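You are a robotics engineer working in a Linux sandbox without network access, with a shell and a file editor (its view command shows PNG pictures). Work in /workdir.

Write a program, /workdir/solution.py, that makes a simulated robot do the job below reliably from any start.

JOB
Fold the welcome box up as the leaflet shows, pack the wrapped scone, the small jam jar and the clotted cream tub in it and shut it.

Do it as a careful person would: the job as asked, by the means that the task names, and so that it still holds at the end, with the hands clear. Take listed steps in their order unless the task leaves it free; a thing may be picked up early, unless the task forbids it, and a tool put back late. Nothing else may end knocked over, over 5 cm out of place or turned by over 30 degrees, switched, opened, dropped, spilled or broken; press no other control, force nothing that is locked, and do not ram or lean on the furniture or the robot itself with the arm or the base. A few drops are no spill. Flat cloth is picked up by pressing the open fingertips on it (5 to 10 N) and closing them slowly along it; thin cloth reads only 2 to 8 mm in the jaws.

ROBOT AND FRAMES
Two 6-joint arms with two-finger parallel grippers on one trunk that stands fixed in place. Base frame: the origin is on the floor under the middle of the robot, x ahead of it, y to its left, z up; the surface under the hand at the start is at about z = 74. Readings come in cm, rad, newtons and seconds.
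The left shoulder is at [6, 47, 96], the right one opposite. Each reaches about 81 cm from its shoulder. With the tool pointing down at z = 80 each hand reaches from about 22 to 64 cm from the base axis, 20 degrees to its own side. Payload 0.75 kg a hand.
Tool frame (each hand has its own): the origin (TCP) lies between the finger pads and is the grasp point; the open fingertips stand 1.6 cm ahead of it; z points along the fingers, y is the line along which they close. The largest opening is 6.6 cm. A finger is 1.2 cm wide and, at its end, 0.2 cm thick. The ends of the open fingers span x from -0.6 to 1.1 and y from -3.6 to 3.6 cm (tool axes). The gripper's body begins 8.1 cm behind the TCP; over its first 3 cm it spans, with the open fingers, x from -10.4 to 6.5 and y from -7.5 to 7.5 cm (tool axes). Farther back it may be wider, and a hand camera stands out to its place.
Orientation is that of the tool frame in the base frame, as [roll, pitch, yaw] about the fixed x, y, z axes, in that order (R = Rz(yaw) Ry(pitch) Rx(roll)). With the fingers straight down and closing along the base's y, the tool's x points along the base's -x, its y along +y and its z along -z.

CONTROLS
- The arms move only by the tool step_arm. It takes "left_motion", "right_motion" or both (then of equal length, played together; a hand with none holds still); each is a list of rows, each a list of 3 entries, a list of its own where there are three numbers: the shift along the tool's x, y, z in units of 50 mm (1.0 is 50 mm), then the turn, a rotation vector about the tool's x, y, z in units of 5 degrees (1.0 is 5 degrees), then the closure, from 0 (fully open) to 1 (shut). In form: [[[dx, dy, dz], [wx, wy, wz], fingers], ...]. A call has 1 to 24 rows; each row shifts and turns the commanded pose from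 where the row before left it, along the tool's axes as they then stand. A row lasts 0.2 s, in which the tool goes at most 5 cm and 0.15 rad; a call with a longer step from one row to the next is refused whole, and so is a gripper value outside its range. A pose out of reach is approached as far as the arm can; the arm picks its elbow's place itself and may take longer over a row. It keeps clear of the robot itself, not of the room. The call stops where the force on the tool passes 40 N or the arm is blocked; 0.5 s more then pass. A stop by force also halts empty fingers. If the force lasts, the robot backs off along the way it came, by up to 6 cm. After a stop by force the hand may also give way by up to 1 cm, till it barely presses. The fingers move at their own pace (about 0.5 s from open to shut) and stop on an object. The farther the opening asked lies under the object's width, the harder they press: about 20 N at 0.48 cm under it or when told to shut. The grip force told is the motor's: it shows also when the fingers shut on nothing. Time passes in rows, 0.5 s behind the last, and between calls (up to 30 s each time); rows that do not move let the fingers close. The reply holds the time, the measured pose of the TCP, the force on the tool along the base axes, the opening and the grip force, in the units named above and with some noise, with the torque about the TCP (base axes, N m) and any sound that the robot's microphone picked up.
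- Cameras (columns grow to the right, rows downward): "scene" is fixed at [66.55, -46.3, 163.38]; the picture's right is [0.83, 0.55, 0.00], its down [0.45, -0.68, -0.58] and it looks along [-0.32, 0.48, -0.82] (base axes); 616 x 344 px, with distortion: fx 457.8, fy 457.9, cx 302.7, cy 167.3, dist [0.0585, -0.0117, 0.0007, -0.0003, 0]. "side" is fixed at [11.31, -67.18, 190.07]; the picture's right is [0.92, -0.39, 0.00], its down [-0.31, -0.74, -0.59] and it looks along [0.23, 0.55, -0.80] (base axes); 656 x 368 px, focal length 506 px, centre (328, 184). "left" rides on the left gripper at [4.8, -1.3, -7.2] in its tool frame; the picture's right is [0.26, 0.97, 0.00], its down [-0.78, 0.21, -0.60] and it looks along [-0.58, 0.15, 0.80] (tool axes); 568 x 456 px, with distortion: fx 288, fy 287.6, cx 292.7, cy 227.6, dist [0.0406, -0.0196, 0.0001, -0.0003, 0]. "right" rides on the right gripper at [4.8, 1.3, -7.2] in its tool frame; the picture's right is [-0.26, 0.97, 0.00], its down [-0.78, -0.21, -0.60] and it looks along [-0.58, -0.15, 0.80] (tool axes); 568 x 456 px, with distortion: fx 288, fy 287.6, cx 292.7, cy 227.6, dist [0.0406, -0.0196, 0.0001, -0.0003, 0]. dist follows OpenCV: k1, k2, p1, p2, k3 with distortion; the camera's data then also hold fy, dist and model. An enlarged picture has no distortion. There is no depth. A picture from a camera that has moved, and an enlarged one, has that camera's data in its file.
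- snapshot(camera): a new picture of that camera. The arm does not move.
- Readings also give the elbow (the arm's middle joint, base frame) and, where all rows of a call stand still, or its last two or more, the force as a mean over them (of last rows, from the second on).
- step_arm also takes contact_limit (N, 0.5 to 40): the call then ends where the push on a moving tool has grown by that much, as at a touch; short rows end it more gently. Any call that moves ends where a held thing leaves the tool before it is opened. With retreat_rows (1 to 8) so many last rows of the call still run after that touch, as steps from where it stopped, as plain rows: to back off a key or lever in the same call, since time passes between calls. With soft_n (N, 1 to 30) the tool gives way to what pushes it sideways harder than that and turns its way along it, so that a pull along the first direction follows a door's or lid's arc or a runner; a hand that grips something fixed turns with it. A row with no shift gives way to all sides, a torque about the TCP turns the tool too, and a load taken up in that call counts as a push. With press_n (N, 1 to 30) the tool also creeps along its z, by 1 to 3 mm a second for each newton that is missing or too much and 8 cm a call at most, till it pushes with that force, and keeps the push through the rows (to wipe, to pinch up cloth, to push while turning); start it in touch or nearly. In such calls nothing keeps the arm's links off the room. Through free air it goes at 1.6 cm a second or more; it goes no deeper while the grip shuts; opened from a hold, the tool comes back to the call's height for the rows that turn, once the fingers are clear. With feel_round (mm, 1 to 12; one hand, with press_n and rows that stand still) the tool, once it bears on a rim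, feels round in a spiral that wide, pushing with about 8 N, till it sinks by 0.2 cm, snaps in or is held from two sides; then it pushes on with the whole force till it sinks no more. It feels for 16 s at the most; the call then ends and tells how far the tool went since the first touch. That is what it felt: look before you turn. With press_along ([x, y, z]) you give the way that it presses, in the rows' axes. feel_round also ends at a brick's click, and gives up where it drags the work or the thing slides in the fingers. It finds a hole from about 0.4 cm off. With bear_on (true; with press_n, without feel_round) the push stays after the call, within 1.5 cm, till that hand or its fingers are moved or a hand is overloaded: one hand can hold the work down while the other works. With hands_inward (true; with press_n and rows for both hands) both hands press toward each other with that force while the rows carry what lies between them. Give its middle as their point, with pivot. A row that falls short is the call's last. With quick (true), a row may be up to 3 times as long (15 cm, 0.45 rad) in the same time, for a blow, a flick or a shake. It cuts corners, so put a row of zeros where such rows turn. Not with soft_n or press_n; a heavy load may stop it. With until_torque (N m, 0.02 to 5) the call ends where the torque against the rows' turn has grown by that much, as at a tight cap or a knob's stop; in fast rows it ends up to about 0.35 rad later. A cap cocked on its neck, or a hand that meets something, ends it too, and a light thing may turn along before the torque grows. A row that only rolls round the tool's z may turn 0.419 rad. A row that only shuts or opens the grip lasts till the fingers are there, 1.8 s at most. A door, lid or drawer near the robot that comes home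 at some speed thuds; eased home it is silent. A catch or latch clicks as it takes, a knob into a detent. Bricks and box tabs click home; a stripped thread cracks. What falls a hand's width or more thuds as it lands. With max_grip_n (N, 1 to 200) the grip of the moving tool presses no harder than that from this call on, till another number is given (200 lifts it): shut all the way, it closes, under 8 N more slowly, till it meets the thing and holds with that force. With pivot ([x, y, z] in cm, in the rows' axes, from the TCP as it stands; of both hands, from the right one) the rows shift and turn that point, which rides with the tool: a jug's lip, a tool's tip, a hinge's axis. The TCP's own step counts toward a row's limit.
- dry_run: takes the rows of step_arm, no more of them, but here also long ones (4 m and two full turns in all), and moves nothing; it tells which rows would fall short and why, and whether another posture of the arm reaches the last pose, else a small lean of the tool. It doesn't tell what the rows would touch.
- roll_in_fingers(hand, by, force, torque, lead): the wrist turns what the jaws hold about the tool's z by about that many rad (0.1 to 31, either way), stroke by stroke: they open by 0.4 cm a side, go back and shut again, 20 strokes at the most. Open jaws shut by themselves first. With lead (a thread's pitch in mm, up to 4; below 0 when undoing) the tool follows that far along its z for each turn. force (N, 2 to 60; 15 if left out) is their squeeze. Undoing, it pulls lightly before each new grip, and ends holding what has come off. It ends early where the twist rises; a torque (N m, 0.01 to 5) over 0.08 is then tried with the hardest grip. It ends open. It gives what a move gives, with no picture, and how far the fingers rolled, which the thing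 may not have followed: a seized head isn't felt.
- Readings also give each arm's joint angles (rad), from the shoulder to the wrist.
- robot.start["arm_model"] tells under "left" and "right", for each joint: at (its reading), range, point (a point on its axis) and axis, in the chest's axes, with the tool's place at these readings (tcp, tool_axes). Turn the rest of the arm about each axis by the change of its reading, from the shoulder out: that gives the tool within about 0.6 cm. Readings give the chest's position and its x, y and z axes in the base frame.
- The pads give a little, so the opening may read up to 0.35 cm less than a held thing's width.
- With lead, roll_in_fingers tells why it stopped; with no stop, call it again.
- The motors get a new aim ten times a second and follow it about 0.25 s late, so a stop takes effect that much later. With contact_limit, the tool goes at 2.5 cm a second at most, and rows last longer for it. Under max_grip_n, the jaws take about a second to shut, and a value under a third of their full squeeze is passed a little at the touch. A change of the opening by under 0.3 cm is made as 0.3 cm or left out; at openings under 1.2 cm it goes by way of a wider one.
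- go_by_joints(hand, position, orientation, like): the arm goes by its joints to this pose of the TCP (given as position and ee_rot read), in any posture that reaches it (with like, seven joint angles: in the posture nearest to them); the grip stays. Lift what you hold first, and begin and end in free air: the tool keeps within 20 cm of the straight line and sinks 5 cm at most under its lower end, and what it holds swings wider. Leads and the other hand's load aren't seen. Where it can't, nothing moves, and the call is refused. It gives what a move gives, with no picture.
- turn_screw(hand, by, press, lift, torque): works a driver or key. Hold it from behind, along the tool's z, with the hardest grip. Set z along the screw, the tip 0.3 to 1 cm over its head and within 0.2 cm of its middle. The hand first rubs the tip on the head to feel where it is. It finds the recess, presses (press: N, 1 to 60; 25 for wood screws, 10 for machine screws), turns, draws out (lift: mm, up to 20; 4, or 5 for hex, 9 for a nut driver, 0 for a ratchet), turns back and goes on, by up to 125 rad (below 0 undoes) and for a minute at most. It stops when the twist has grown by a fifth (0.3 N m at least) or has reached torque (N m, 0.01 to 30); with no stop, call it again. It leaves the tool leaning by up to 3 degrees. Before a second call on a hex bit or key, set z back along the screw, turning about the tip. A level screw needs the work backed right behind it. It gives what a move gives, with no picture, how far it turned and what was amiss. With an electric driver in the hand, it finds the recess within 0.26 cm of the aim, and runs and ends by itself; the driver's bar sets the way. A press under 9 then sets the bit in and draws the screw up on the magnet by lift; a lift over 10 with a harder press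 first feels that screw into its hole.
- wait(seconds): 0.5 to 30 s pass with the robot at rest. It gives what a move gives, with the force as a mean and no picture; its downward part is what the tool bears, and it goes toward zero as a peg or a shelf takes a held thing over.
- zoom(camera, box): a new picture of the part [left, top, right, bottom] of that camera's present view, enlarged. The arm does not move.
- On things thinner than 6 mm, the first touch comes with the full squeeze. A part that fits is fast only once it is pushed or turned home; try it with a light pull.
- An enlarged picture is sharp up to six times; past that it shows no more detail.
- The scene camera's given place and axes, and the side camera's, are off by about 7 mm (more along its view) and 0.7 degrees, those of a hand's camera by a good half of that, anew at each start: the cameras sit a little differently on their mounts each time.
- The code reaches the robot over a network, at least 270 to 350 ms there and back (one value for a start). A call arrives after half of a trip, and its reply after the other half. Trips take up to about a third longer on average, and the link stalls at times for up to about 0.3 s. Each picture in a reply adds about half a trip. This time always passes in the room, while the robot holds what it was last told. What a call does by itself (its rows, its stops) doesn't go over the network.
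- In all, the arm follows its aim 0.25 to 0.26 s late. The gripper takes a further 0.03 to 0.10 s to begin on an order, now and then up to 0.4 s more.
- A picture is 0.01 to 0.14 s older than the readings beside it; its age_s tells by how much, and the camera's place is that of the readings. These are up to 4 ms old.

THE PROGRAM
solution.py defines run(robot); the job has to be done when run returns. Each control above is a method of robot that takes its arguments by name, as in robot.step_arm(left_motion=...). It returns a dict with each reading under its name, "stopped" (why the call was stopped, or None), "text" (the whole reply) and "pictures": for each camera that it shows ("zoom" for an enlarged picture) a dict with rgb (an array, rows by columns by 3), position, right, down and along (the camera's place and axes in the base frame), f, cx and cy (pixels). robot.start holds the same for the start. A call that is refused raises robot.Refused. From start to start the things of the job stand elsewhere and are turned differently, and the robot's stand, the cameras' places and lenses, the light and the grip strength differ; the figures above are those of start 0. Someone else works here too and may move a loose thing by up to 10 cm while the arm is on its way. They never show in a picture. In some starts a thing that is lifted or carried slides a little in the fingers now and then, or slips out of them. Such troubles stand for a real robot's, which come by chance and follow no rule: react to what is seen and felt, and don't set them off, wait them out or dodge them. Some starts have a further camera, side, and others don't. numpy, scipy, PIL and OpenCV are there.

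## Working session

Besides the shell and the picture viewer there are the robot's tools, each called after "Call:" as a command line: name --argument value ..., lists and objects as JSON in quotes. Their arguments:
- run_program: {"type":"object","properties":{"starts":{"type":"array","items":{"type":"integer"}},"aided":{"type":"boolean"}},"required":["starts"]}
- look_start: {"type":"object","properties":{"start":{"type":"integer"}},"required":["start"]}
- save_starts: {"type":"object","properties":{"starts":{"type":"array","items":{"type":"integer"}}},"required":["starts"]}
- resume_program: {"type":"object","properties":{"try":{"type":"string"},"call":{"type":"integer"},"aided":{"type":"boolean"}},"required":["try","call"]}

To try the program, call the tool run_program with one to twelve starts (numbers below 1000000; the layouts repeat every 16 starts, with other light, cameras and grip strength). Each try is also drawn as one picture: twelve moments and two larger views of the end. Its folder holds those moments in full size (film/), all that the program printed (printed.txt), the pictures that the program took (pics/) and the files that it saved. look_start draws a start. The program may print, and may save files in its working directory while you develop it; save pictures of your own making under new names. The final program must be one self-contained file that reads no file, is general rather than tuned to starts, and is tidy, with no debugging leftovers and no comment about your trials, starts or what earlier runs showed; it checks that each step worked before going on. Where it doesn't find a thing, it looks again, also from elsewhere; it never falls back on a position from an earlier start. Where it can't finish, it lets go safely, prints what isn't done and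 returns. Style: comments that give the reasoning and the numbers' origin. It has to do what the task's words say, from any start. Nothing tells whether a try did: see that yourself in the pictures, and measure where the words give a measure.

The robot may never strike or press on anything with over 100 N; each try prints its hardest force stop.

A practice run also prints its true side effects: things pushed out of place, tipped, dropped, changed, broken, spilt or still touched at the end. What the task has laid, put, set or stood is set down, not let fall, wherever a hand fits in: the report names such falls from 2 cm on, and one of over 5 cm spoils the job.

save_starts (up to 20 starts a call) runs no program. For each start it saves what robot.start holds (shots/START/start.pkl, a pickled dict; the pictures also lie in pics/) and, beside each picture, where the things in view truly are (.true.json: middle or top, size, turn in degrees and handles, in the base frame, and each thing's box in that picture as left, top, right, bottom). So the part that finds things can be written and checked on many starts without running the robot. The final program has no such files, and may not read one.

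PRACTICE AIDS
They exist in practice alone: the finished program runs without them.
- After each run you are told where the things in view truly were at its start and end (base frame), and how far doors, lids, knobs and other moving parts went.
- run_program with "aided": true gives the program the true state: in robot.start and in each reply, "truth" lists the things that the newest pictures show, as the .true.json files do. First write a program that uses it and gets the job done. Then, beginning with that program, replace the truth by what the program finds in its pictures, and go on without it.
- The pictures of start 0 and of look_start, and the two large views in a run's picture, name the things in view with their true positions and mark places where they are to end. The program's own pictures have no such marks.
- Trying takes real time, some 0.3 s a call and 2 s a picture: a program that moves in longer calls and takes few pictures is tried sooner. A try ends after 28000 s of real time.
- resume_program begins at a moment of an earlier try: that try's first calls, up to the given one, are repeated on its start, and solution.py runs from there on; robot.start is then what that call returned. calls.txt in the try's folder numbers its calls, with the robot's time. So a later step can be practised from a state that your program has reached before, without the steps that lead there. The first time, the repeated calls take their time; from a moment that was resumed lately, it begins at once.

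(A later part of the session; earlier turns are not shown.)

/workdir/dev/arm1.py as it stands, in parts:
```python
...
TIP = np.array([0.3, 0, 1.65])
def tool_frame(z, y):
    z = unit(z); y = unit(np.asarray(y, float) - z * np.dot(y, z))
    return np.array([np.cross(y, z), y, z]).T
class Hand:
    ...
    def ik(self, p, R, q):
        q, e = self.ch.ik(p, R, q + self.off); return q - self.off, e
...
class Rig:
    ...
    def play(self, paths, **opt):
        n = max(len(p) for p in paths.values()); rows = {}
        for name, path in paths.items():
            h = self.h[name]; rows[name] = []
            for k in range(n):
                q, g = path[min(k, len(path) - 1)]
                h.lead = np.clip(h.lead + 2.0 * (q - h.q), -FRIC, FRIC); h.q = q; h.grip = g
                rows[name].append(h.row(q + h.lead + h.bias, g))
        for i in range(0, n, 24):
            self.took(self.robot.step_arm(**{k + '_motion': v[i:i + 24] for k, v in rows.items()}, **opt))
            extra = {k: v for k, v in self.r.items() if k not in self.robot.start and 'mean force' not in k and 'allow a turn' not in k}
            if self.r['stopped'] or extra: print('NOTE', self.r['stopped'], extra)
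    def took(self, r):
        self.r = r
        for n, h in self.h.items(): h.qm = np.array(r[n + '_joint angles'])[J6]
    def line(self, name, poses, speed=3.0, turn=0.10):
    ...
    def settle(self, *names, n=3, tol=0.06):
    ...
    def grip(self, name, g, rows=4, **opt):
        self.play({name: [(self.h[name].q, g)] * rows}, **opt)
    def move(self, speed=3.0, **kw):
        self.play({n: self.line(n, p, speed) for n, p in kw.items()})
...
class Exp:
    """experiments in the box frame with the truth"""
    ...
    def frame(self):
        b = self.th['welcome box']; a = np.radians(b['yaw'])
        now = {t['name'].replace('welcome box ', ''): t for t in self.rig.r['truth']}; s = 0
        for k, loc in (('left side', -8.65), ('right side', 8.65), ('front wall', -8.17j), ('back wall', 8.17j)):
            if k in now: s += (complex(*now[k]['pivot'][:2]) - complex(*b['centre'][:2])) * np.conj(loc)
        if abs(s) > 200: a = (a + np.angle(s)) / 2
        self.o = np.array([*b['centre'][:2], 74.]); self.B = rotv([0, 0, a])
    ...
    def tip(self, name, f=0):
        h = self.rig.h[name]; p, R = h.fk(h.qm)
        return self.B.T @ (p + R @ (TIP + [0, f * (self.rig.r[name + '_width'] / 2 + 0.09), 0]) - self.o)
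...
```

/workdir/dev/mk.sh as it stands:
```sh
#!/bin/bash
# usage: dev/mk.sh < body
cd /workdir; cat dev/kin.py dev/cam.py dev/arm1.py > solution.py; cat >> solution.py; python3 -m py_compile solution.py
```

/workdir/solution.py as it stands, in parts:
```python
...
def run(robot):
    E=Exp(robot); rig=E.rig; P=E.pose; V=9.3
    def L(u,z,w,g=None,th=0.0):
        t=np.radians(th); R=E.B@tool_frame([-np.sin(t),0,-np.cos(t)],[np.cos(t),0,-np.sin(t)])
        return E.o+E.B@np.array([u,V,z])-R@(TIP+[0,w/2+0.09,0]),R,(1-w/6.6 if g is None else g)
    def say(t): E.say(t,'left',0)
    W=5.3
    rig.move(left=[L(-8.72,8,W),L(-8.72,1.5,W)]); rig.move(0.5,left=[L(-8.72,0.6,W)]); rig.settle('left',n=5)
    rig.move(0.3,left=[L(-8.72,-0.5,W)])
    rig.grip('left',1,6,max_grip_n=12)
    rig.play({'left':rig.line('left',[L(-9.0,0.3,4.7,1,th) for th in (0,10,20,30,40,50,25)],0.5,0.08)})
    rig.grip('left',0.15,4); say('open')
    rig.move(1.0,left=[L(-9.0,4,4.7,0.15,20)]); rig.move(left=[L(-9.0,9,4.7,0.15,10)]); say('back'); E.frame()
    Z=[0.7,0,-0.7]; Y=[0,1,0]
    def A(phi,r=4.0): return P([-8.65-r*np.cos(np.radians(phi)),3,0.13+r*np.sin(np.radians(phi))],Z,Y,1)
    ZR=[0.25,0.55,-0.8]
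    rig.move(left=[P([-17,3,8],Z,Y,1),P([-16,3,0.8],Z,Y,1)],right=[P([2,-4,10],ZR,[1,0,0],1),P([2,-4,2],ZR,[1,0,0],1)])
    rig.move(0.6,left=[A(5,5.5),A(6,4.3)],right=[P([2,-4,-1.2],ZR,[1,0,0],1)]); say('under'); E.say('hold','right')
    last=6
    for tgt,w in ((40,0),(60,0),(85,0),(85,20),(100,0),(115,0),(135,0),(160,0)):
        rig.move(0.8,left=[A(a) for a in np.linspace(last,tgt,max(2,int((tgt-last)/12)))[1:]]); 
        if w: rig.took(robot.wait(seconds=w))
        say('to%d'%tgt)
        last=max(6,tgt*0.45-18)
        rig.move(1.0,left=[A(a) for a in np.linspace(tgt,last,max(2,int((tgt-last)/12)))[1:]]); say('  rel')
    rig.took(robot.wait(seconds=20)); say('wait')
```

Call:
run_program --starts '[5]' --aided true

```text
start 5: the program ran to its end; ended at 120 s after 33 calls; force stops 0; side effects: none; picture: runs/018_start5/film.png
truly, at the start (base frame, cm): welcome box middle [44.8, 3.0, 74.1], turned -6.0 degrees; wrapped scone middle [61.6, -16.2, 75.5], turned 135.0 degrees; welcome box inside top [44.8, 3.2, 74.3], turned -6.0 degrees; small jam jar middle [44.7, -21.6, 75.6], turned 63.0 degrees; clotted cream tub middle [38.3, -30.2, 75.3], turned -17.0 degrees; welcome box left side middle [33.6, 4.3, 74.1], turned to -0.0 degrees (shut 90.0, open 0.0); welcome box left back ear middle [34.8, 15.0, 74.1], turned to 0.0 degrees (shut 90.0, open 0.0); welcome box back wall middle [46.0, 13.8, 74.1], turned to -0.0 degrees (shut 90.0, open 0.0); welcome box left front ear middle [32.4, -6.4, 74.1], turned to -0.0 degrees (shut 90.0, open 0.0); welcome box front wall middle [43.6, -7.7, 74.1], turned to -0.0 degrees (shut 90.0, open 0.0); welcome box inner wall middle [43.0, -13.6, 74.1], turned to -0.0 degrees (shut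 90.0, open 0.0); welcome box left lid wing middle [37.0, 25.5, 74.1], turned to 0.0 degrees (shut 90.0, open 0.0); welcome box wall top middle [43.3, -10.7, 74.1], turned to -0.0 degrees (shut 90.0, open 0.0); welcome box lid middle [47.2, 24.0, 74.1], turned to 0.0 degrees (shut 90.0, open 0.0); welcome box right side middle [56.1, 1.8, 74.1], turned to -0.0 degrees (shut 90.0, open 0.0); welcome box right back ear middle [57.2, 12.5, 74.1], turned to 0.0 degrees (shut 90.0, open 0.0)
truly, at the end (base frame, cm): welcome box middle [44.8, 2.9, 74.2], turned -6.0 degrees; wrapped scone middle [61.6, -16.2, 75.5], turned 135.0 degrees; welcome box inside top [44.8, 3.1, 74.3], turned -6.0 degrees; small jam jar middle [44.7, -21.6, 75.6], turned 63.0 degrees; clotted cream tub middle [38.3, -30.2, 75.3], turned -17.0 degrees; welcome box front wall middle [43.6, -7.9, 74.2], turned to 0.0 degrees (shut 90.0, open 0.0); welcome box left side middle [33.7, 4.1, 75.0], turned to 19.5 degrees (shut 90.0, open 0.0); welcome box wall top middle [43.3, -10.8, 74.2], turned to -0.0 degrees (shut 90.0, open 0.0); welcome box left back ear middle [34.9, 14.8, 75.0], turned to 0.2 degrees (shut 90.0, open 0.0); welcome box right side middle [56.1, 1.7, 74.2], turned to 1.2 degrees (shut 90.0, open 0.0); welcome box right front ear middle [54.9, -9.0, 74.2], turned to 0.0 degrees (shut 90.0, open 0.0); welcome box inner wall middle [43.0, -13.8, 74.2], turned to -0.0 degrees (shut 90.0, open 0.0); welcome box left front ear middle [32.6, -6.6, 75.0], turned to -0.0 degrees (shut 90.0, open 0.0); welcome box back wall middle [46.0, 13.7, 74.2], turned to -0.0 degrees (shut 90.0, open 0.0); welcome box right back ear middle [57.2, 12.4, 74.2], turned to 0.0 degrees (shut 90.0,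 open 0.0); welcome box left lid wing middle [37.0, 25.4, 74.2], turned to 0.0 degrees (shut 90.0, open 0.0)
truly, parts that move: welcome box left side turns from 90 (shut) to 0 (open) degrees: -0 at the start, -0.1 to 24 on the way, 19.5 at the end; welcome box left back ear turns from 90 (shut) to 0 (open) degrees: 0 at the start, 0 to 0.2 on the way, 0.2 at the end; welcome box back wall turns from 90 (shut) to 0 (open) degrees: -0 at the start, -0 to -0 on the way, -0 at the end; welcome box left front ear turns from 90 (shut) to 0 (open) degrees: -0 at the start, -0 to -0 on the way, -0 at the end; welcome box front wall turns from 90 (shut) to 0 (open) degrees: -0 at the start, -0 to -0 on the way, 0 at the end; welcome box inner wall turns from 90 (shut) to 0 (open) degrees: -0 at the start, -0 to -0 on the way, -0 at the end; welcome box left lid wing turns from 90 (shut) to 0 (open) degrees: 0 at the start, 0 to 0 on the way, 0 at the end; welcome box wall top turns from 90 (shut) to 0 (open) degrees: -0 at the start, -0 to -0 on the way, -0 at the end
open tip[-11.55, 9.26, 1.14] F[-1, 0, -4] box [0.0, -0.1, 0.2] -6.0 0 ls=19.5 rlw=0.3 rs=1.2 
back tip[-11.65, 9.12, 9.31] F[11, -9, -2] box [0.0, -0.1, 0.2] -6.0 0 ls=19.5 rlw=0.3 rs=1.2 
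NOTE None {'left hand out of reach, approached as far as the arm can': "row 19 (row 19: the arm would meet the robot's body; short by 0.4 cm and 0.0 rad)"}
under tip[-13.55, 2.78, 6.09] F[-4, 8, 5] box [0.0, 0.0, 0.2] -6.0 0 ls=19.5 rlw=0.3 rs=1.2 
hold tip[2.25, -3.6, 6.83] F[-4, -5, 3] box [0.0, 0.0, 0.2] -6.0 0 ls=19.5 rlw=0.3 rs=1.2 
to40 tip[-12.46, 2.71, 7.65] F[-1, 1, -7] box [0.0, 0.0, 0.2] -6.0 0 ls=19.5 rlw=0.3 rs=1.2 
  rel tip[-13.23, 2.57, 6.21] F[0, 0, 3] box [0.0, 0.0, 0.2] -6.0 0 ls=19.5 rlw=0.3 rs=1.2 
to60 tip[-11.41, 2.8, 8.75] F[-2, 1, -6] box [0.0, 0.0, 0.2] -6.0 0 ls=19.5 rlw=0.3 rs=1.2 
  rel tip[-13.26, 2.88, 6.37] F[1, -2, 4] box [0.0, 0.0, 0.2] -6.0 0 ls=19.5 rlw=0.3 rs=1.2 
to85 tip[-9.75, 2.76, 9.39] F[-3, 1, -5] box [0.0, 0.0, 0.2] -6.0 0 ls=19.5 rlw=0.3 rs=1.2 
  rel tip[-13.06, 2.89, 7.16] F[1, -2, 4] box [0.0, 0.0, 0.2] -6.0 0 ls=19.5 rlw=0.3 rs=1.2 
to85 tip[-9.55, 2.53, 9.9] F[0, -1, -3] box [0.0, 0.0, 0.2] -6.0 0 ls=19.5 rlw=0.3 rs=1.2 
  rel tip[-13.17, 2.9, 7.11] F[2, -3, 5] box [0.0, 0.0, 0.2] -6.0 0 ls=19.5 rlw=0.3 rs=1.2 
to100 tip[-8.78, 2.76, 9.66] F[-6, 9, 2] box [0.0, 0.0, 0.2] -6.0 0 ls=19.5 rlw=0.3 rs=1.2 
  rel tip[-12.92, 2.9, 7.49] F[2, -2, 3] box [0.0, 0.0, 0.2] -6.0 0 ls=19.5 rlw=0.3 rs=1.2 
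to115 tip[-7.71, 2.79, 9.26] F[-5, 9, 4] box [0.0, 0.0, 0.2] -6.0 0 ls=19.5 rlw=0.3 rs=1.2 
  rel tip[-12.68, 2.98, 7.99] F[1, -3, 4] box [0.0, 0.0, 0.2] -6.0 0 ls=19.5 rlw=0.3 rs=1.2 
to135 tip[-6.66, 2.77, 8.34] F[-6, 8, 3] box [0.0, 0.0, 0.2] -6.0 0 ls=19.5 rlw=0.3 rs=1.2 
  rel tip[-12.23, 2.77, 8.42] F[0, -3, 3] box [0.0, 0.0, 0.2] -6.0 0 ls=19.5 rlw=0.3 rs=1.2 
to160 tip[-5.71, 2.74, 6.89] F[-7, 8, 4] box [0.0, 0.0, 0.2] -6.0 0 ls=19.5 rlw=0.3 rs=1.2 
  rel tip[-11.69, 2.78, 8.76] F[6, -7, -3] box [0.0, 0.0, 0.2] -6.0 0 ls=19.5 rlw=0.3 rs=1.2 
wait tip[-11.77, 2.94, 8.85] F[2, -2, -2] box [0.0, 0.0, 0.2] -6.0 0 ls=19.5 rlw=0.3 rs=1.2
```

```bash
cd /workdir; sed -i 's/Z=\[0.7,0,-0.7\]; Y=\[0,1,0\]/Z=[0.45,-0.2,-0.87]; Y=[0,1,0]/; s/P(\[-17,3,8\],Z,Y,1),P(\[-16,3,0.8\],Z,Y,1)/P([-15.5,3,8],Z,Y,1),P([-15,3,0.8],Z,Y,1)/' solution.py; sed -i "s/    def say(t): E.say(t,'left',0)/    def say(t): E.say(t)/" solution.py; tail -22 solution.py | head -3
```

```text
        return E.o+E.B@np.array([u,V,z])-R@(TIP+[0,w/2+0.09,0]),R,(1-w/6.6 if g is None else g)
    def say(t): E.say(t)
    W=5.3
```

Call:
run_program --starts '[5]' --aided true

```text
start 5: the program ran to its end; ended at 118 s after 31 calls; force stops 0; side effects: cream tea box is still touched; picture: runs/019_start5/film.png
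truly, at the start (base frame, cm): welcome box middle [44.8, 3.0, 74.1], turned -6.0 degrees; wrapped scone middle [61.6, -16.2, 75.5], turned 135.0 degrees; welcome box inside top [44.8, 3.2, 74.3], turned -6.0 degrees; small jam jar middle [44.7, -21.6, 75.6], turned 63.0 degrees; clotted cream tub middle [38.3, -30.2, 75.3], turned -17.0 degrees; welcome box left side middle [33.6, 4.3, 74.1], turned to -0.0 degrees (shut 90.0, open 0.0); welcome box left back ear middle [34.8, 15.0, 74.1], turned to 0.0 degrees (shut 90.0, open 0.0); welcome box back wall middle [46.0, 13.8, 74.1], turned to -0.0 degrees (shut 90.0, open 0.0); welcome box left front ear middle [32.4, -6.4, 74.1], turned to -0.0 degrees (shut 90.0, open 0.0); welcome box front wall middle [43.6, -7.7, 74.1], turned to -0.0 degrees (shut 90.0, open 0.0); welcome box inner wall middle [43.0, -13.6, 74.1], turned to -0.0 degrees (shut 90.0, open 0.0); welcome box left lid wing middle [37.0, 25.5, 74.1], turned to 0.0 degrees (shut 90.0, open 0.0); welcome box wall top middle [43.3, -10.7, 74.1], turned to -0.0 degrees (shut 90.0, open 0.0); welcome box lid middle [47.2, 24.0, 74.1], turned to 0.0 degrees (shut 90.0, open 0.0); welcome box right side middle [56.1, 1.8, 74.1], turned to -0.0 degrees (shut 90.0, open 0.0); welcome box right back ear middle [57.2, 12.5, 74.1], turned to 0.0 degrees (shut 90.0, open 0.0)
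truly, at the end (base frame, cm): welcome box middle [48.1, 3.1, 74.1], turned -12.0 degrees; wrapped scone middle [61.6, -16.2, 75.5], turned 135.0 degrees; welcome box inside top [48.1, 3.3, 74.3], turned -12.0 degrees; small jam jar middle [44.7, -21.6, 75.6], turned 63.0 degrees; clotted cream tub middle [38.3, -30.2, 75.3], turned -17.0 degrees; welcome box left side middle [38.0, 5.2, 76.2], turned to 51.9 degrees (shut 90.0, open 0.0); welcome box front wall middle [45.9, -7.5, 74.2], turned to 0.0 degrees (shut 90.0, open 0.0); welcome box wall top middle [45.3, -10.4, 74.2], turned to -0.0 degrees (shut 90.0, open 0.0); welcome box left back ear middle [40.2, 15.8, 76.2], turned to -0.2 degrees (shut 90.0, open 0.0); welcome box inner wall middle [44.7, -13.3, 74.2], turned to -0.0 degrees (shut 90.0, open 0.0); welcome box right side middle [59.2, 0.9, 74.2], turned to 0.9 degrees (shut 90.0, open 0.0); welcome box right front ear middle [57.0, -9.7, 74.2], turned to -0.0 degrees (shut 90.0, open 0.0); welcome box left front ear middle [35.8, -5.3, 76.2], turned to -1.2 degrees (shut 90.0, open 0.0); welcome box back wall middle [50.3, 13.7, 74.1], turned to 0.0 degrees (shut 90.0, open 0.0); welcome box right back ear middle [61.3, 11.4, 74.2], turned to 0.3 degrees (shut 90.0, open 0.0); welcome box left lid wing middle [42.4, 26.2, 74.2], turned to 0.0 degrees (shut 90.0, open 0.0)
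truly, parts that move: welcome box left side turns from 90 (shut) to 0 (open) degrees: -0 at the start, -0 to 95.3 on the way, 51.9 at the end; welcome box left back ear turns from 90 (shut) to 0 (open) degrees: 0 at the start, -2.3 to 0 on the way, -0.2 at the end; welcome box back wall turns from 90 (shut) to 0 (open) degrees: -0 at the start, -0 to -0 on the way, 0 at the end; welcome box left front ear turns from 90 (shut) to 0 (open) degrees: -0 at the start, -10.5 to -0 on the way, -1.2 at the end; welcome box front wall turns from 90 (shut) to 0 (open) degrees: -0 at the start, -0 to -0 on the way, 0 at the end; welcome box inner wall turns from 90 (shut) to 0 (open) degrees: -0 at the start, -0 to -0 on the way, -0 at the end; welcome box left lid wing turns from 90 (shut) to 0 (open) degrees: 0 at the start, 0 to 0 on the way, 0 at the end; welcome box wall top turns from 90 (shut) to 0 (open) degrees: -0 at the start, -0 to -0 on the way, -0 at the end
open  box [0.2, 0.0, 0.1] -6.0 0 lbe=-0.7 ls=19.6 rlw=0.3 rs=1.3 
back  box [0.1, 0.0, 0.2] -6.0 0 ls=19.6 rlw=0.3 rs=1.3 
under  box [1.0, 0.5, 0.1] -5.0 0 ls=17.3 rlw=0.3 rs=1.3 
hold tip[2.84, -3.59, 0.38] F[-7, -11, 19] box [1.0, 0.5, 0.1] -5.0 0 ls=17.3 rlw=0.3 rs=1.3 
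to40  box [1.2, 0.5, 0.1] -5.0 0 ls=35.7 rlw=0.3 rs=1.2 
  rel  box [1.3, 0.5, 0.1] -5.0 0 ls=17.3 rlw=0.3 rs=1.2 
to60  box [1.5, 0.5, 0.1] -5.0 0 ls=46.6 rlw=0.3 rs=1.2 
  rel  box [1.5, 0.5, 0.1] -5.0 0 ls=20.6 rlw=0.3 rs=1.2 
to85  box [1.8, 0.4, 0.1] -5.0 0 ls=66.3 rlw=0.3 rs=1.1 
  rel  box [1.8, 0.4, 0.1] -5.0 0 ls=31.4 rlw=0.3 rs=1.1 
to85  box [1.9, 0.5, 0.1] -5.0 0 ls=70.2 rlw=0.3 rs=1.1 
  rel  box [1.9, 0.5, 0.1] -5.0 0 ls=39.8 rlw=0.3 rs=1.1 
to100  box [1.9, 0.5, 0.1] -5.0 0 ls=77.1 rlw=0.3 rs=1.1 
  rel  box [1.9, 0.5, 0.1] -5.0 0 ls=41.4 rlw=0.3 rs=1.1 
to115  box [1.9, 0.5, 0.1] -5.0 0 ls=88.4 rlw=0.3 rs=1.1 
  rel  box [1.9, 0.5, 0.1] -5.0 0 ls=45.3 rlw=0.3 rs=1.1 
to135  box [2.0, 0.5, 0.1] -6.0 0 lfe=-10.5 ls=95.3 rlw=0.3 rs=1.0 
  rel  box [2.0, 0.5, 0.1] -6.0 0 lfe=-1.2 ls=49.8 rlw=0.3 rs=1.0 
to160  box [3.2, 0.4, 0.1] -12.0 0 lfe=-4.6 ls=93.8 rbe=0.3 rlw=0.3 rs=0.9 
  rel  box [3.2, 0.4, 0.1] -12.0 0 lfe=-1.3 ls=51.9 rbe=0.3 rlw=0.3 rs=0.9 
wait  box [3.2, 0.4, 0.1] -12.0 0 lfe=-1.2 ls=51.9 rbe=0.3 rlw=0.3 rs=0.9
```

```bash
cd /workdir
dev/mk.sh <<'E'
def run(robot):
    E=Exp(robot); rig=E.rig; P=E.pose; V=9.3
    def L(u,z,w,g=None,th=0.0):
        t=np.radians(th); R=E.B@tool_frame([-np.sin(t),0,-np.cos(t)],[np.cos(t),0,-np.sin(t)])
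        return E.o+E.B@np.array([u,V,z])-R@(TIP+[0,w/2+0.09,0]),R,(1-w/6.6 if g is None else g)
    def say(t): E.say(t)
    W=5.3
    rig.move(left=[L(-8.72,8,W),L(-8.72,1.5,W)]); rig.move(0.5,left=[L(-8.72,0.6,W)]); rig.settle('left',n=5)
    rig.move(0.3,left=[L(-8.72,-0.5,W)])
    rig.grip('left',1,6,max_grip_n=15)
    rig.play({'left':rig.line('left',[L(-9.0,0.3,4.7,1,th) for th in (0,10,20,30,40,50)],0.5,0.08)}); say('50')
    rig.took(robot.wait(seconds=8)); say('held')
    rig.play({'left':rig.line('left',[L(-9.0,0.3,4.7,1,th) for th in (40,28)],0.5,0.08)})
    rig.grip('left',0.15,4); say('open')
    rig.move(1.0,left=[L(-9.0,4,4.7,0.15,20)]); rig.move(left=[L(-9.0,9,4.7,0.15,10)]); say('back'); E.frame()
    Y=[1,0,0]
    def A(phi,r=4.4):
        t=np.interp(phi,[0,90,150],[0.45,0.3,0.0])
        return P([-8.65-r*np.cos(np.radians(phi)),3,0.13+r*np.sin(np.radians(phi))],[t,-0.3,-0.87],Y,1)
    ZR=[0.1,0.5,-0.85]
    rig.move(left=[P([-15.5,3,8],[0.45,-0.3,-0.87],Y,1),P([-15,3,0.8],[0.45,-0.3,-0.87],Y,1)],right=[P([4,-3,10],ZR,[0,1,0],1),P([4,-3,2],ZR,[0,1,0],1)])
    rig.move(0.6,right=[P([3.5,-3.5,-2.5],ZR,[0,1,0],1)]); E.say('hold','right'); E.frame()
    rig.move(0.6,left=[A(5,5.5),A(6,4.4)]); say('under')
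    last=6
    for tgt,w in ((60,0),(90,10),(110,10),(130,10),(150,10),(175,10),(200,10)):
        rig.move(0.8,left=[A(a) for a in np.linspace(last,tgt,max(2,int((tgt-last)/12)))[1:]]); E.say('to%d'%tgt,'left'); E.frame()
        if not w: last=tgt; continue
        rig.took(robot.wait(seconds=w)); say('  held')
        last=max(6,tgt*0.45-10)
        rig.move(1.0,left=[A(a) for a in np.linspace(tgt,last,max(2,int((tgt-last)/12)))[1:]]); say('  rel'); E.frame()
    rig.took(robot.wait(seconds=30)); say('wait')
E
```

```text
(no output)
```

Call:
run_program --starts '[5]' --aided true

```text
start 5: the program ran to its end; ended at 180 s after 36 calls; force stops 1, the hardest at 40 N; side effects: cream tea box is still touched; picture: runs/020_start5/film.png
truly, at the start (base frame, cm): welcome box middle [44.8, 3.0, 74.1], turned -6.0 degrees; wrapped scone middle [61.6, -16.2, 75.5], turned 135.0 degrees; welcome box inside top [44.8, 3.2, 74.3], turned -6.0 degrees; small jam jar middle [44.7, -21.6, 75.6], turned 63.0 degrees; clotted cream tub middle [38.3, -30.2, 75.3], turned -17.0 degrees; welcome box left side middle [33.6, 4.3, 74.1], turned to -0.0 degrees (shut 90.0, open 0.0); welcome box left back ear middle [34.8, 15.0, 74.1], turned to 0.0 degrees (shut 90.0, open 0.0); welcome box back wall middle [46.0, 13.8, 74.1], turned to -0.0 degrees (shut 90.0, open 0.0); welcome box left front ear middle [32.4, -6.4, 74.1], turned to -0.0 degrees (shut 90.0, open 0.0); welcome box front wall middle [43.6, -7.7, 74.1], turned to -0.0 degrees (shut 90.0, open 0.0); welcome box inner wall middle [43.0, -13.6, 74.1], turned to -0.0 degrees (shut 90.0, open 0.0); welcome box left lid wing middle [37.0, 25.5, 74.1], turned to 0.0 degrees (shut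 90.0, open 0.0); welcome box wall top middle [43.3, -10.7, 74.1], turned to -0.0 degrees (shut 90.0, open 0.0); welcome box lid middle [47.2, 24.0, 74.1], turned to 0.0 degrees (shut 90.0, open 0.0); welcome box right side middle [56.1, 1.8, 74.1], turned to -0.0 degrees (shut 90.0, open 0.0); welcome box right back ear middle [57.2, 12.5, 74.1], turned to 0.0 degrees (shut 90.0, open 0.0)
truly, at the end (base frame, cm): welcome box middle [46.7, 3.2, 74.1], turned -6.0 degrees; wrapped scone middle [61.6, -16.2, 75.5], turned 135.0 degrees; welcome box inside top [46.8, 3.3, 74.3], turned -6.0 degrees; small jam jar middle [44.7, -21.6, 75.6], turned 63.0 degrees; clotted cream tub middle [38.3, -30.2, 75.3], turned -17.0 degrees; welcome box left side middle [38.1, 4.0, 76.8], turned to 89.8 degrees (shut 90.0, open 0.0); welcome box front wall middle [45.7, -7.6, 74.2], turned to 0.3 degrees (shut 90.0, open 0.0); welcome box right side middle [58.0, 2.1, 74.2], turned to 1.0 degrees (shut 90.0, open 0.0); welcome box left back ear middle [38.1, 14.6, 76.8], turned to -21.5 degrees (shut 90.0, open 0.0); welcome box wall top middle [45.4, -10.6, 74.2], turned to 0.0 degrees (shut 90.0, open 0.0); welcome box right front ear middle [56.9, -8.6, 74.2], turned to 0.0 degrees (shut 90.0, open 0.0); welcome box inner wall middle [45.1, -13.5, 74.2], turned to 0.0 degrees (shut 90.0, open 0.0); welcome box left front ear middle [36.0, -6.4, 76.8], turned to -21.3 degrees (shut 90.0, open 0.0); welcome box back wall middle [47.8, 13.9, 74.1], turned to -0.0 degrees (shut 90.0, open 0.0); welcome box right back ear middle [59.0, 12.8, 74.2], turned to 0.1 degrees (shut 90.0, open 0.0); welcome box left lid wing middle [38.7, 25.5, 74.2], turned to 0.0 degrees (shut 90.0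, open 0.0)
truly, parts that move: welcome box left side turns from 90 (shut) to 0 (open) degrees: -0 at the start, -0 to 152.3 on the way, 89.8 at the end; welcome box left back ear turns from 90 (shut) to 0 (open) degrees: 0 at the start, -47.1 to 0 on the way, -21.5 at the end; welcome box back wall turns from 90 (shut) to 0 (open) degrees: -0 at the start, -0 to 0.2 on the way, -0 at the end; welcome box left front ear turns from 90 (shut) to 0 (open) degrees: -0 at the start, -47 to -0 on the way, -21.3 at the end; welcome box front wall turns from 90 (shut) to 0 (open) degrees: -0 at the start, -0 to 0.5 on the way, 0.3 at the end; welcome box inner wall turns from 90 (shut) to 0 (open) degrees: -0 at the start, -0 to -0 on the way, 0 at the end; welcome box left lid wing turns from 90 (shut) to 0 (open) degrees: 0 at the start, 0 to 0 on the way, 0 at the end; welcome box wall top turns from 90 (shut) to 0 (open) degrees: -0 at the start, -0 to -0 on the way, 0 at the end
=-0.3 ls=49.1 rlw=0.3 rs=1.3 
open  box [0.2, -0.1, 0.2] -6.0 0 ls=26.5 rlw=0.3 rs=1.3 
back  box [0.2, -0.1, 0.2] -6.0 0 ls=26.4 rlw=0.3 rs=1.3 
hold tip[4.12, -2.54, 0.1] F[-3, -5, 24] box [0.4, 0.6, 0.1] -6.0 0 ls=26.3 rlw=0.3 rs=1.2 
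under  box [0.0, 0.0, 0.1] -6.0 0 ls=25.5 rlw=0.3 rs=1.2 
to60 tip[-11.56, 3.12, 3.13] F[-5, 2, -8] box [-0.0, 0.1, 0.1] -6.0 0 ls=58.4 rlw=0.3 rs=1.2 
to90 tip[-9.27, 2.91, 4.2] F[-11, 10, 3] box [0.1, 0.0, 0.1] -6.0 0 ls=85.5 rlw=0.3 rs=1.2 
  held  box [0.0, 0.0, 0.1] -6.0 0 ls=88.1 rlw=0.3 rs=1.2 
  rel  box [0.0, 0.0, 0.1] -6.0 0 ls=50.5 rlw=0.3 rs=1.2 
to110 tip[-7.6, 2.77, 4.12] F[-12, 8, 4] box [0.0, 0.0, 0.1] -6.0 0 ls=106.6 rlw=0.3 rs=1.2 
  held  box [0.0, 0.0, 0.1] -6.0 0 ls=108.4 rlw=0.3 rs=1.2 
  rel  box [0.0, 0.0, 0.1] -6.0 0 ls=63.2 rlw=0.3 rs=1.2 
to130 tip[-6.19, 2.74, 3.63] F[-12, 7, 6] box [0.0, 0.0, 0.1] -6.0 0 ls=126.5 rlw=0.3 rs=1.2 
  held  box [0.0, 0.0, 0.1] -6.0 0 ls=128.7 rlw=0.3 rs=1.2 
  rel  box [0.0, 0.0, 0.1] -6.0 0 ls=76.1 rlw=0.3 rs=1.2 
to150 tip[-5.36, 2.72, 2.75] F[-20, 14, 12] box [0.1, 0.0, 0.1] -6.0 0 lbe=-10.4 lfe=-10.4 ls=141.1 rlw=0.3 rs=1.2 
  held  box [0.0, 0.0, 0.1] -6.0 0 lbe=-25.3 lfe=-25.4 ls=145.4 rlw=0.3 rs=1.2 
  rel  box [0.0, 0.0, 0.1] -6.0 0 lbe=-11.4 lfe=-11.4 ls=86.5 rlw=0.3 rs=1.2 
NOTE stopped in row 16 (right hand): the force on the tool passed its limit at 40 N (the readings are from after the stop); the commanded pose is now the measured one {'stops so far': '1, the hardest at 40 N', 'stopped in row 16 (right hand)': 'the force on the tool passed its limit at 40 N (the readings are from after the stop); the commanded pose is now the measured one'}
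to175 tip[-4.36, 2.48, 2.18] F[1, -2, 2] box [0.4, -0.3, 0.1] -7.0 0 fw=0.5 lbe=-47.1 lfe=-47.0 ls=152.3 rlw=0.3 rs=1.2 
  held  box [0.1, 0.0, 0.1] -7.0 0 fw=0.5 lbe=-40.5 lfe=-40.1 ls=150.4 rlw=0.3 rs=1.2 
NOTE None {'stops so far': '1, the hardest at 40 N'}
  rel  box [0.6, -0.0, 0.2] -6.0 0 fw=0.3 lbe=-21.5 lfe=-21.3 ls=89.9 rlw=0.3 rs=1.1 
NOTE None {'stops so far': '1, the hardest at 40 N'}
to200 tip[-4.88, 2.51, 0.96] F[2, -2, 4] box [0.0, 0.0, 0.2] -6.0 0 fw=0.3 lbe=-21.5 lfe=-21.3 ls=89.9 rlw=0.3 rs=1.1 
  held  box [0.0, 0.0, 0.2] -6.0 0 fw=0.3 lbe=-21.5 lfe=-21.3 ls=89.8 rlw=0.3 rs=1.1 
NOTE None {'stops so far': '1, the hardest at 40 N'}
  rel  box [0.0, 0.0, 0.2] -6.0 0 fw=0.3 lbe=-21.5 lfe=-21.3 ls=89.8 rlw=0.3 rs=1.1 
wait  box [0.0, 0.0, 0.1] -6.0 0 fw=0.3 lbe=-21.5 lfe=-21.3 ls=89.8 rlw=0.3 rs=1.0
```

```bash
cd /workdir
dev/mk.sh <<'E'
def run(robot):
    E=Exp(robot); rig=E.rig; P=E.pose
    def lift(name,at,out,W,wd,tmax,side=1,G=6):
        out=np.array([*out,0.]); up=np.array([0,0,1.])
        def L(z,w,g=None,th=-2.3):
            t=np.radians(th); R=E.B@tool_frame(np.sin(t)*out-np.cos(t)*up,side*(-np.cos(t)*out-np.sin(t)*up))
            return E.o+E.B@np.array([*at,z])-R@(TIP+[0,side*(w/2+0.09),0]),R,(1-w/6.6 if g is None else g)
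        def say(t): E.say('%s w%s g%s zo%.2f'%(t,rig.r[name+'_width'],rig.r[name+'_grip_force'],E.tip(name,-side)[2]),name,side)
        rig.move(**{name:[L(8,W),L(1.5,W)]}); rig.move(0.5,**{name:[L(0.6,W)]}); rig.settle(name,n=4)
        rig.move(0.3,**{name:[L(-1.3,W)]}); say('down')
        rig.grip(name,1,6,max_grip_n=G); say('pinch'); w=rig.r[name+'_width']
        for th in (5,tmax):
            rig.play({name:rig.line(name,[L(-1.3,w,1,th)],0.5,0.06)}); say('th%d'%th)
        rig.took(robot.wait(seconds=4))
        rig.play({name:rig.line(name,[L(-0.8,w,1,tmax*0.55)],0.5,0.06)})
        rig.grip(name,0,3); rig.move(1.0,**{name:[L(3,w,0,tmax*0.4)]}); rig.move(**{name:[L(9,w,0,0)]}); E.say('off'); E.frame()
    lift('left',(-7.4,22.5),(-1,0),5.9,5.2,40)
    # reverse yield: press the wing flat
    rig.move(left=[P([-11.3,22.5,6],[0,0,-1],[1,0,0],1)]); rig.move(0.6,left=[P([-11.3,22.5,-0.8],[0,0,-1],[1,0,0],1)]); E.say('flat')
    rig.took(robot.wait(seconds=8)); rig.move(left=[P([-11.3,22.5,8],[0,0,-1],[1,0,0],1)]); E.say('flat rel'); E.frame()
    lift('left',(0,28.0),(0,1),5.9,5.1,40,-1)
    lift('right',(0,-13.0),(0,-1),6.6,6.1,25,1)
E
```

```text
(no output)
```

Call:
run_program --starts '[5]' --aided true

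```text
start 5: the program ran to its end; ended at 120 s after 46 calls; force stops 1, the hardest at 40 N; side effects: none; picture: runs/021_start5/film.png
truly, at the start (base frame, cm): welcome box middle [44.8, 3.0, 74.1], turned -6.0 degrees; wrapped scone middle [61.6, -16.2, 75.5], turned 135.0 degrees; welcome box inside top [44.8, 3.2, 74.3], turned -6.0 degrees; small jam jar middle [44.7, -21.6, 75.6], turned 63.0 degrees; clotted cream tub middle [38.3, -30.2, 75.3], turned -17.0 degrees; welcome box left side middle [33.6, 4.3, 74.1], turned to -0.0 degrees (shut 90.0, open 0.0); welcome box left back ear middle [34.8, 15.0, 74.1], turned to 0.0 degrees (shut 90.0, open 0.0); welcome box back wall middle [46.0, 13.8, 74.1], turned to -0.0 degrees (shut 90.0, open 0.0); welcome box left front ear middle [32.4, -6.4, 74.1], turned to -0.0 degrees (shut 90.0, open 0.0); welcome box front wall middle [43.6, -7.7, 74.1], turned to -0.0 degrees (shut 90.0, open 0.0); welcome box inner wall middle [43.0, -13.6, 74.1], turned to -0.0 degrees (shut 90.0, open 0.0); welcome box left lid wing middle [37.0, 25.5, 74.1], turned to 0.0 degrees (shut 90.0, open 0.0); welcome box wall top middle [43.3, -10.7, 74.1], turned to -0.0 degrees (shut 90.0, open 0.0); welcome box lid middle [47.2, 24.0, 74.1], turned to 0.0 degrees (shut 90.0, open 0.0); welcome box right side middle [56.1, 1.8, 74.1], turned to -0.0 degrees (shut 90.0, open 0.0); welcome box right back ear middle [57.2, 12.5, 74.1], turned to 0.0 degrees (shut 90.0, open 0.0)
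truly, at the end (base frame, cm): welcome box middle [45.3, 1.4, 74.2], turned -7.0 degrees; wrapped scone middle [61.6, -16.2, 75.5], turned 135.0 degrees; welcome box inside top [45.3, 1.6, 74.3], turned -7.0 degrees; small jam jar middle [45.3, -22.9, 75.6], turned 64.0 degrees; clotted cream tub middle [38.3, -30.2, 75.3], turned -17.0 degrees; welcome box inner wall middle [43.2, -15.2, 74.2], turned to 0.1 degrees (shut 90.0, open 0.0); welcome box lid flap middle [49.2, 32.1, 74.6], turned to 10.5 degrees (shut 90.0, open 0.0); welcome box wall top middle [43.5, -12.3, 74.2], turned to -0.1 degrees (shut 90.0, open 0.0); welcome box front wall middle [43.9, -9.3, 74.2], turned to -0.0 degrees (shut 90.0, open 0.0); welcome box lid middle [47.9, 22.4, 74.1], turned to 0.0 degrees (shut 90.0, open 0.0); welcome box left front ear middle [32.7, -7.8, 74.2], turned to 0.2 degrees (shut 90.0, open 0.0); welcome box right front ear middle [55.1, -10.7, 74.2], turned to 0.2 degrees (shut 90.0, open 0.0); welcome box left lid wing middle [37.8, 24.0, 74.2], turned to 1.1 degrees (shut 90.0, open 0.0); welcome box right lid wing middle [58.1, 21.4, 74.2], turned to 0.0 degrees (shut 90.0, open 0.0); welcome box left side middle [34.0, 2.8, 74.2], turned to 0.0 degrees (shut 90.0, open 0.0); welcome box right side middle [56.5, 0.0, 74.2], turned to 0.0 degrees (shut 90.0, open 0.0)
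truly, parts that move: welcome box left side turns from 90 (shut) to 0 (open) degrees: -0 at the start, -0 to -0 on the way, 0 at the end; welcome box left back ear turns from 90 (shut) to 0 (open) degrees: 0 at the start, 0 to 0 on the way, 0 at the end; welcome box back wall turns from 90 (shut) to 0 (open) degrees: -0 at the start, -0 to -0 on the way, 0 at the end; welcome box left front ear turns from 90 (shut) to 0 (open) degrees: -0 at the start, -0 to 0.2 on the way, 0.2 at the end; welcome box front wall turns from 90 (shut) to 0 (open) degrees: -0 at the start, -0 to 0.3 on the way, -0 at the end; welcome box inner wall turns from 90 (shut) to 0 (open) degrees: -0 at the start, -0 to 2.1 on the way, 0.1 at the end; welcome box left lid wing turns from 90 (shut) to 0 (open) degrees: 0 at the start, 0 to 1.1 on the way, 1.1 at the end; welcome box wall top turns from 90 (shut) to 0 (open) degrees: -0 at the start, -0.2 to 2 on the way, -0.1 at the end
dest at 40 N'}
flat rel  box [0.0, 0.0, 0.2] -7.0 0 llw=1.1 
NOTE None {'stops so far': '1, the hardest at 40 N'}
NOTE None {'stops so far': '1, the hardest at 40 N'}
NOTE None {'stops so far': '1, the hardest at 40 N'}
NOTE None {'stops so far': '1, the hardest at 40 N'}
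NOTE None {'stops so far': '1, the hardest at 40 N'}
NOTE None {'stops so far': '1, the hardest at 40 N'}
NOTE None {'stops so far': '1, the hardest at 40 N'}
down w5.81 g0.0 zo-0.53 tip[-0.12, 27.81, -0.27] F[-16, 4, 21] box [0.0, 0.0, 0.2] -7.0 0 llw=1.1 
NOTE None {'stops so far': '1, the hardest at 40 N'}
pinch w5.41 g4.0 zo-0.51 tip[0.12, 27.78, -0.24] F[-8, 1, 21] box [0.1, 0.0, 0.2] -7.0 0 llw=1.1 
NOTE None {'stops so far': '1, the hardest at 40 N'}
th5 w5.38 g6.4 zo0.25 tip[0.34, 27.81, -0.21] F[-16, 3, 16] box [0.3, -0.1, 0.2] -7.0 0 llw=1.1 lf=9.4 
NOTE None {'stops so far': '1, the hardest at 40 N'}
th40 w3.76 g0.2 zo2.46 tip[0.55, 28.33, -0.08] F[-9, 3, 9] box [0.4, -0.1, 0.2] -7.0 0 llw=1.1 lf=20.1 
NOTE None {'stops so far': '1, the hardest at 40 N'}
NOTE None {'stops so far': '1, the hardest at 40 N'}
NOTE None {'stops so far': '1, the hardest at 40 N'}
NOTE None {'stops so far': '1, the hardest at 40 N'}
off  box [-0.1, -2.6, 0.2] -8.0 0 llw=1.1 lf=10.4 
NOTE None {'stops so far': '1, the hardest at 40 N'}
NOTE None {'stops so far': '1, the hardest at 40 N'}
NOTE None {'stops so far': '1, the hardest at 40 N'}
NOTE None {'stops so far': '1, the hardest at 40 N'}
NOTE None {'stops so far': '1, the hardest at 40 N'}
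NOTE None {'stops so far': '1, the hardest at 40 N'}
NOTE None {'stops so far': '1, the hardest at 40 N'}
down w6.6 g0.0 zo-0.27 tip[0.02, -12.92, 0.05] F[-9, -12, 21] box [0.1, 0.1, 0.2] -8.0 0 llw=1.1 lf=10.4 
NOTE None {'stops so far': '1, the hardest at 40 N'}
pinch w6.48 g4.6 zo-0.29 tip[-0.0, -12.96, 0.02] F[-11, -12, 22] box [0.1, 0.1, 0.2] -8.0 0 llw=1.1 lf=10.4 
NOTE None {'stops so far': '1, the hardest at 40 N'}
th5 w6.06 g2.0 zo0.52 tip[0.21, -12.81, 0.07] F[-8, -6, 12] box [0.3, 0.2, 0.1] -8.0 0 iw=2.1 llw=1.1 lf=10.4 wt=2.0 
NOTE None {'stops so far': '1, the hardest at 40 N'}
th25 w2.54 g0.2 zo1.20 tip[0.21, -14.34, 0.07] F[0, 3, 8] box [0.3, -0.9, 0.2] -8.0 0 iw=1.0 llw=1.1 lf=10.5 wt=0.9 
NOTE None {'stops so far': '1, the hardest at 40 N'}
NOTE None {'stops so far': '1, the hardest at 40 N'}
NOTE None {'stops so far': '1, the hardest at 40 N'}
NOTE None {'stops so far': '1, the hardest at 40 N'}
off  box [0.3, 1.3, 0.2] -7.0 0 llw=1.1 lf=10.5
```

```bash
cd /workdir; grep -v "^NOTE None {'stops" runs/021_start5/printed.txt | head -9 | cut -c1-250
```

```text
NOTE stopped in row 7 (left hand): the force on the tool passed its limit at 40 N (the readings are from after the stop); the commanded pose is now the measured one {'stops so far': '1, the hardest at 40 N', 'stopped in row 7 (left hand)': 'the force
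down w5.89 g2.2 zo-0.39 tip[-7.28, 22.49, -0.15] F[-3, 1, 6] box [0.0, 0.0, 0.2] -6.0 0  
pinch w4.09 g5.0 zo-0.25 tip[-8.0, 22.43, -0.07] F[-1, 2, 3] box [0.2, -0.1, 0.2] -6.0 0 llw=0.8 
th5 w2.41 g0.2 zo0.52 tip[-8.27, 22.45, 0.3] F[-6, 3, 2] box [0.3, -0.1, 0.2] -7.0 0 llw=1.1 
th40 w0.06 g0.1 zo1.53 tip[-8.99, 22.52, 1.38] F[-14, 4, 4] box [0.3, -0.1, 0.2] -7.0 0 llw=1.1 
off  box [0.4, -0.2, 0.2] -7.0 0 llw=1.1 
flat  box [0.0, 0.0, 0.2] -7.0 0 llw=1.1 
flat rel  box [0.0, 0.0, 0.2] -7.0 0 llw=1.1 
down w5.81 g0.0 zo-0.53 tip[-0.12, 27.81, -0.27] F[-16, 4, 21] box [0.0, 0.0, 0.2] -7.0 0 llw=1.1 
```

```bash
cd /workdir
python3 - <<'E'
s=open('/workdir/dev/arm1.py').read()
s=s.replace("and 'allow a turn' not in k}","and 'allow a turn' not in k and 'stops so far' not in k}")
open('/workdir/dev/arm1.py','w').write(s)
E
dev/mk.sh <<'E'
import pickle
def run(robot):
    rig=Rig(robot); rng=np.random.default_rng(1); log=[]
    global FRIC
    FRIC=FRIC*0
    def rec(tag):
        log.append((tag,{n:(h.qc.copy(),h.qm.copy(),rig.r[n+'_wrist_force'],rig.r[n+'_torque'],rig.r.get(n+'_mean force')) for n,h in rig.h.items()}))
    for i in range(14):
        tg={}
        for n,s in (('left',1),('right',-1)):
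            h=rig.h[n]
            while True:
                p=np.array([rng.uniform(30,48),s*rng.uniform(12,30),rng.uniform(86,92)])
                z=np.array([rng.uniform(-.3,.5),-s*rng.uniform(-.1,1.0),-1]); a=rng.uniform(-1.5,1.5)
                R=tool_frame(z,[np.sin(a),np.cos(a),0]); q,e=h.ik(p,R,h.q)
                if e<0.01 and np.linalg.norm((p-20*R[:,2]-[6,s*47,96]))<58 and (p-20*R[:,2])[0]>24 and abs(q[3])<2: break
            tg[n]=[(p,R,0)]
        rig.move(4.0,**tg); rec('arrive')
        q0={n:h.q.copy() for n,h in rig.h.items()}
        sg=np.where(rng.random(6)<.5,1,-1)
        for k,a in enumerate((0.04,0,-0.04,0)):
            rig.play({n:[(h.q+(q0[n]+a*sg-h.q)*f,0) for f in (.5,1,1)] for n,h in rig.h.items()}); rec('d%d'%k)
    pickle.dump((log,robot.start['arm_model']),open('log.pkl','wb'))
E
```

```text
(no output)
```

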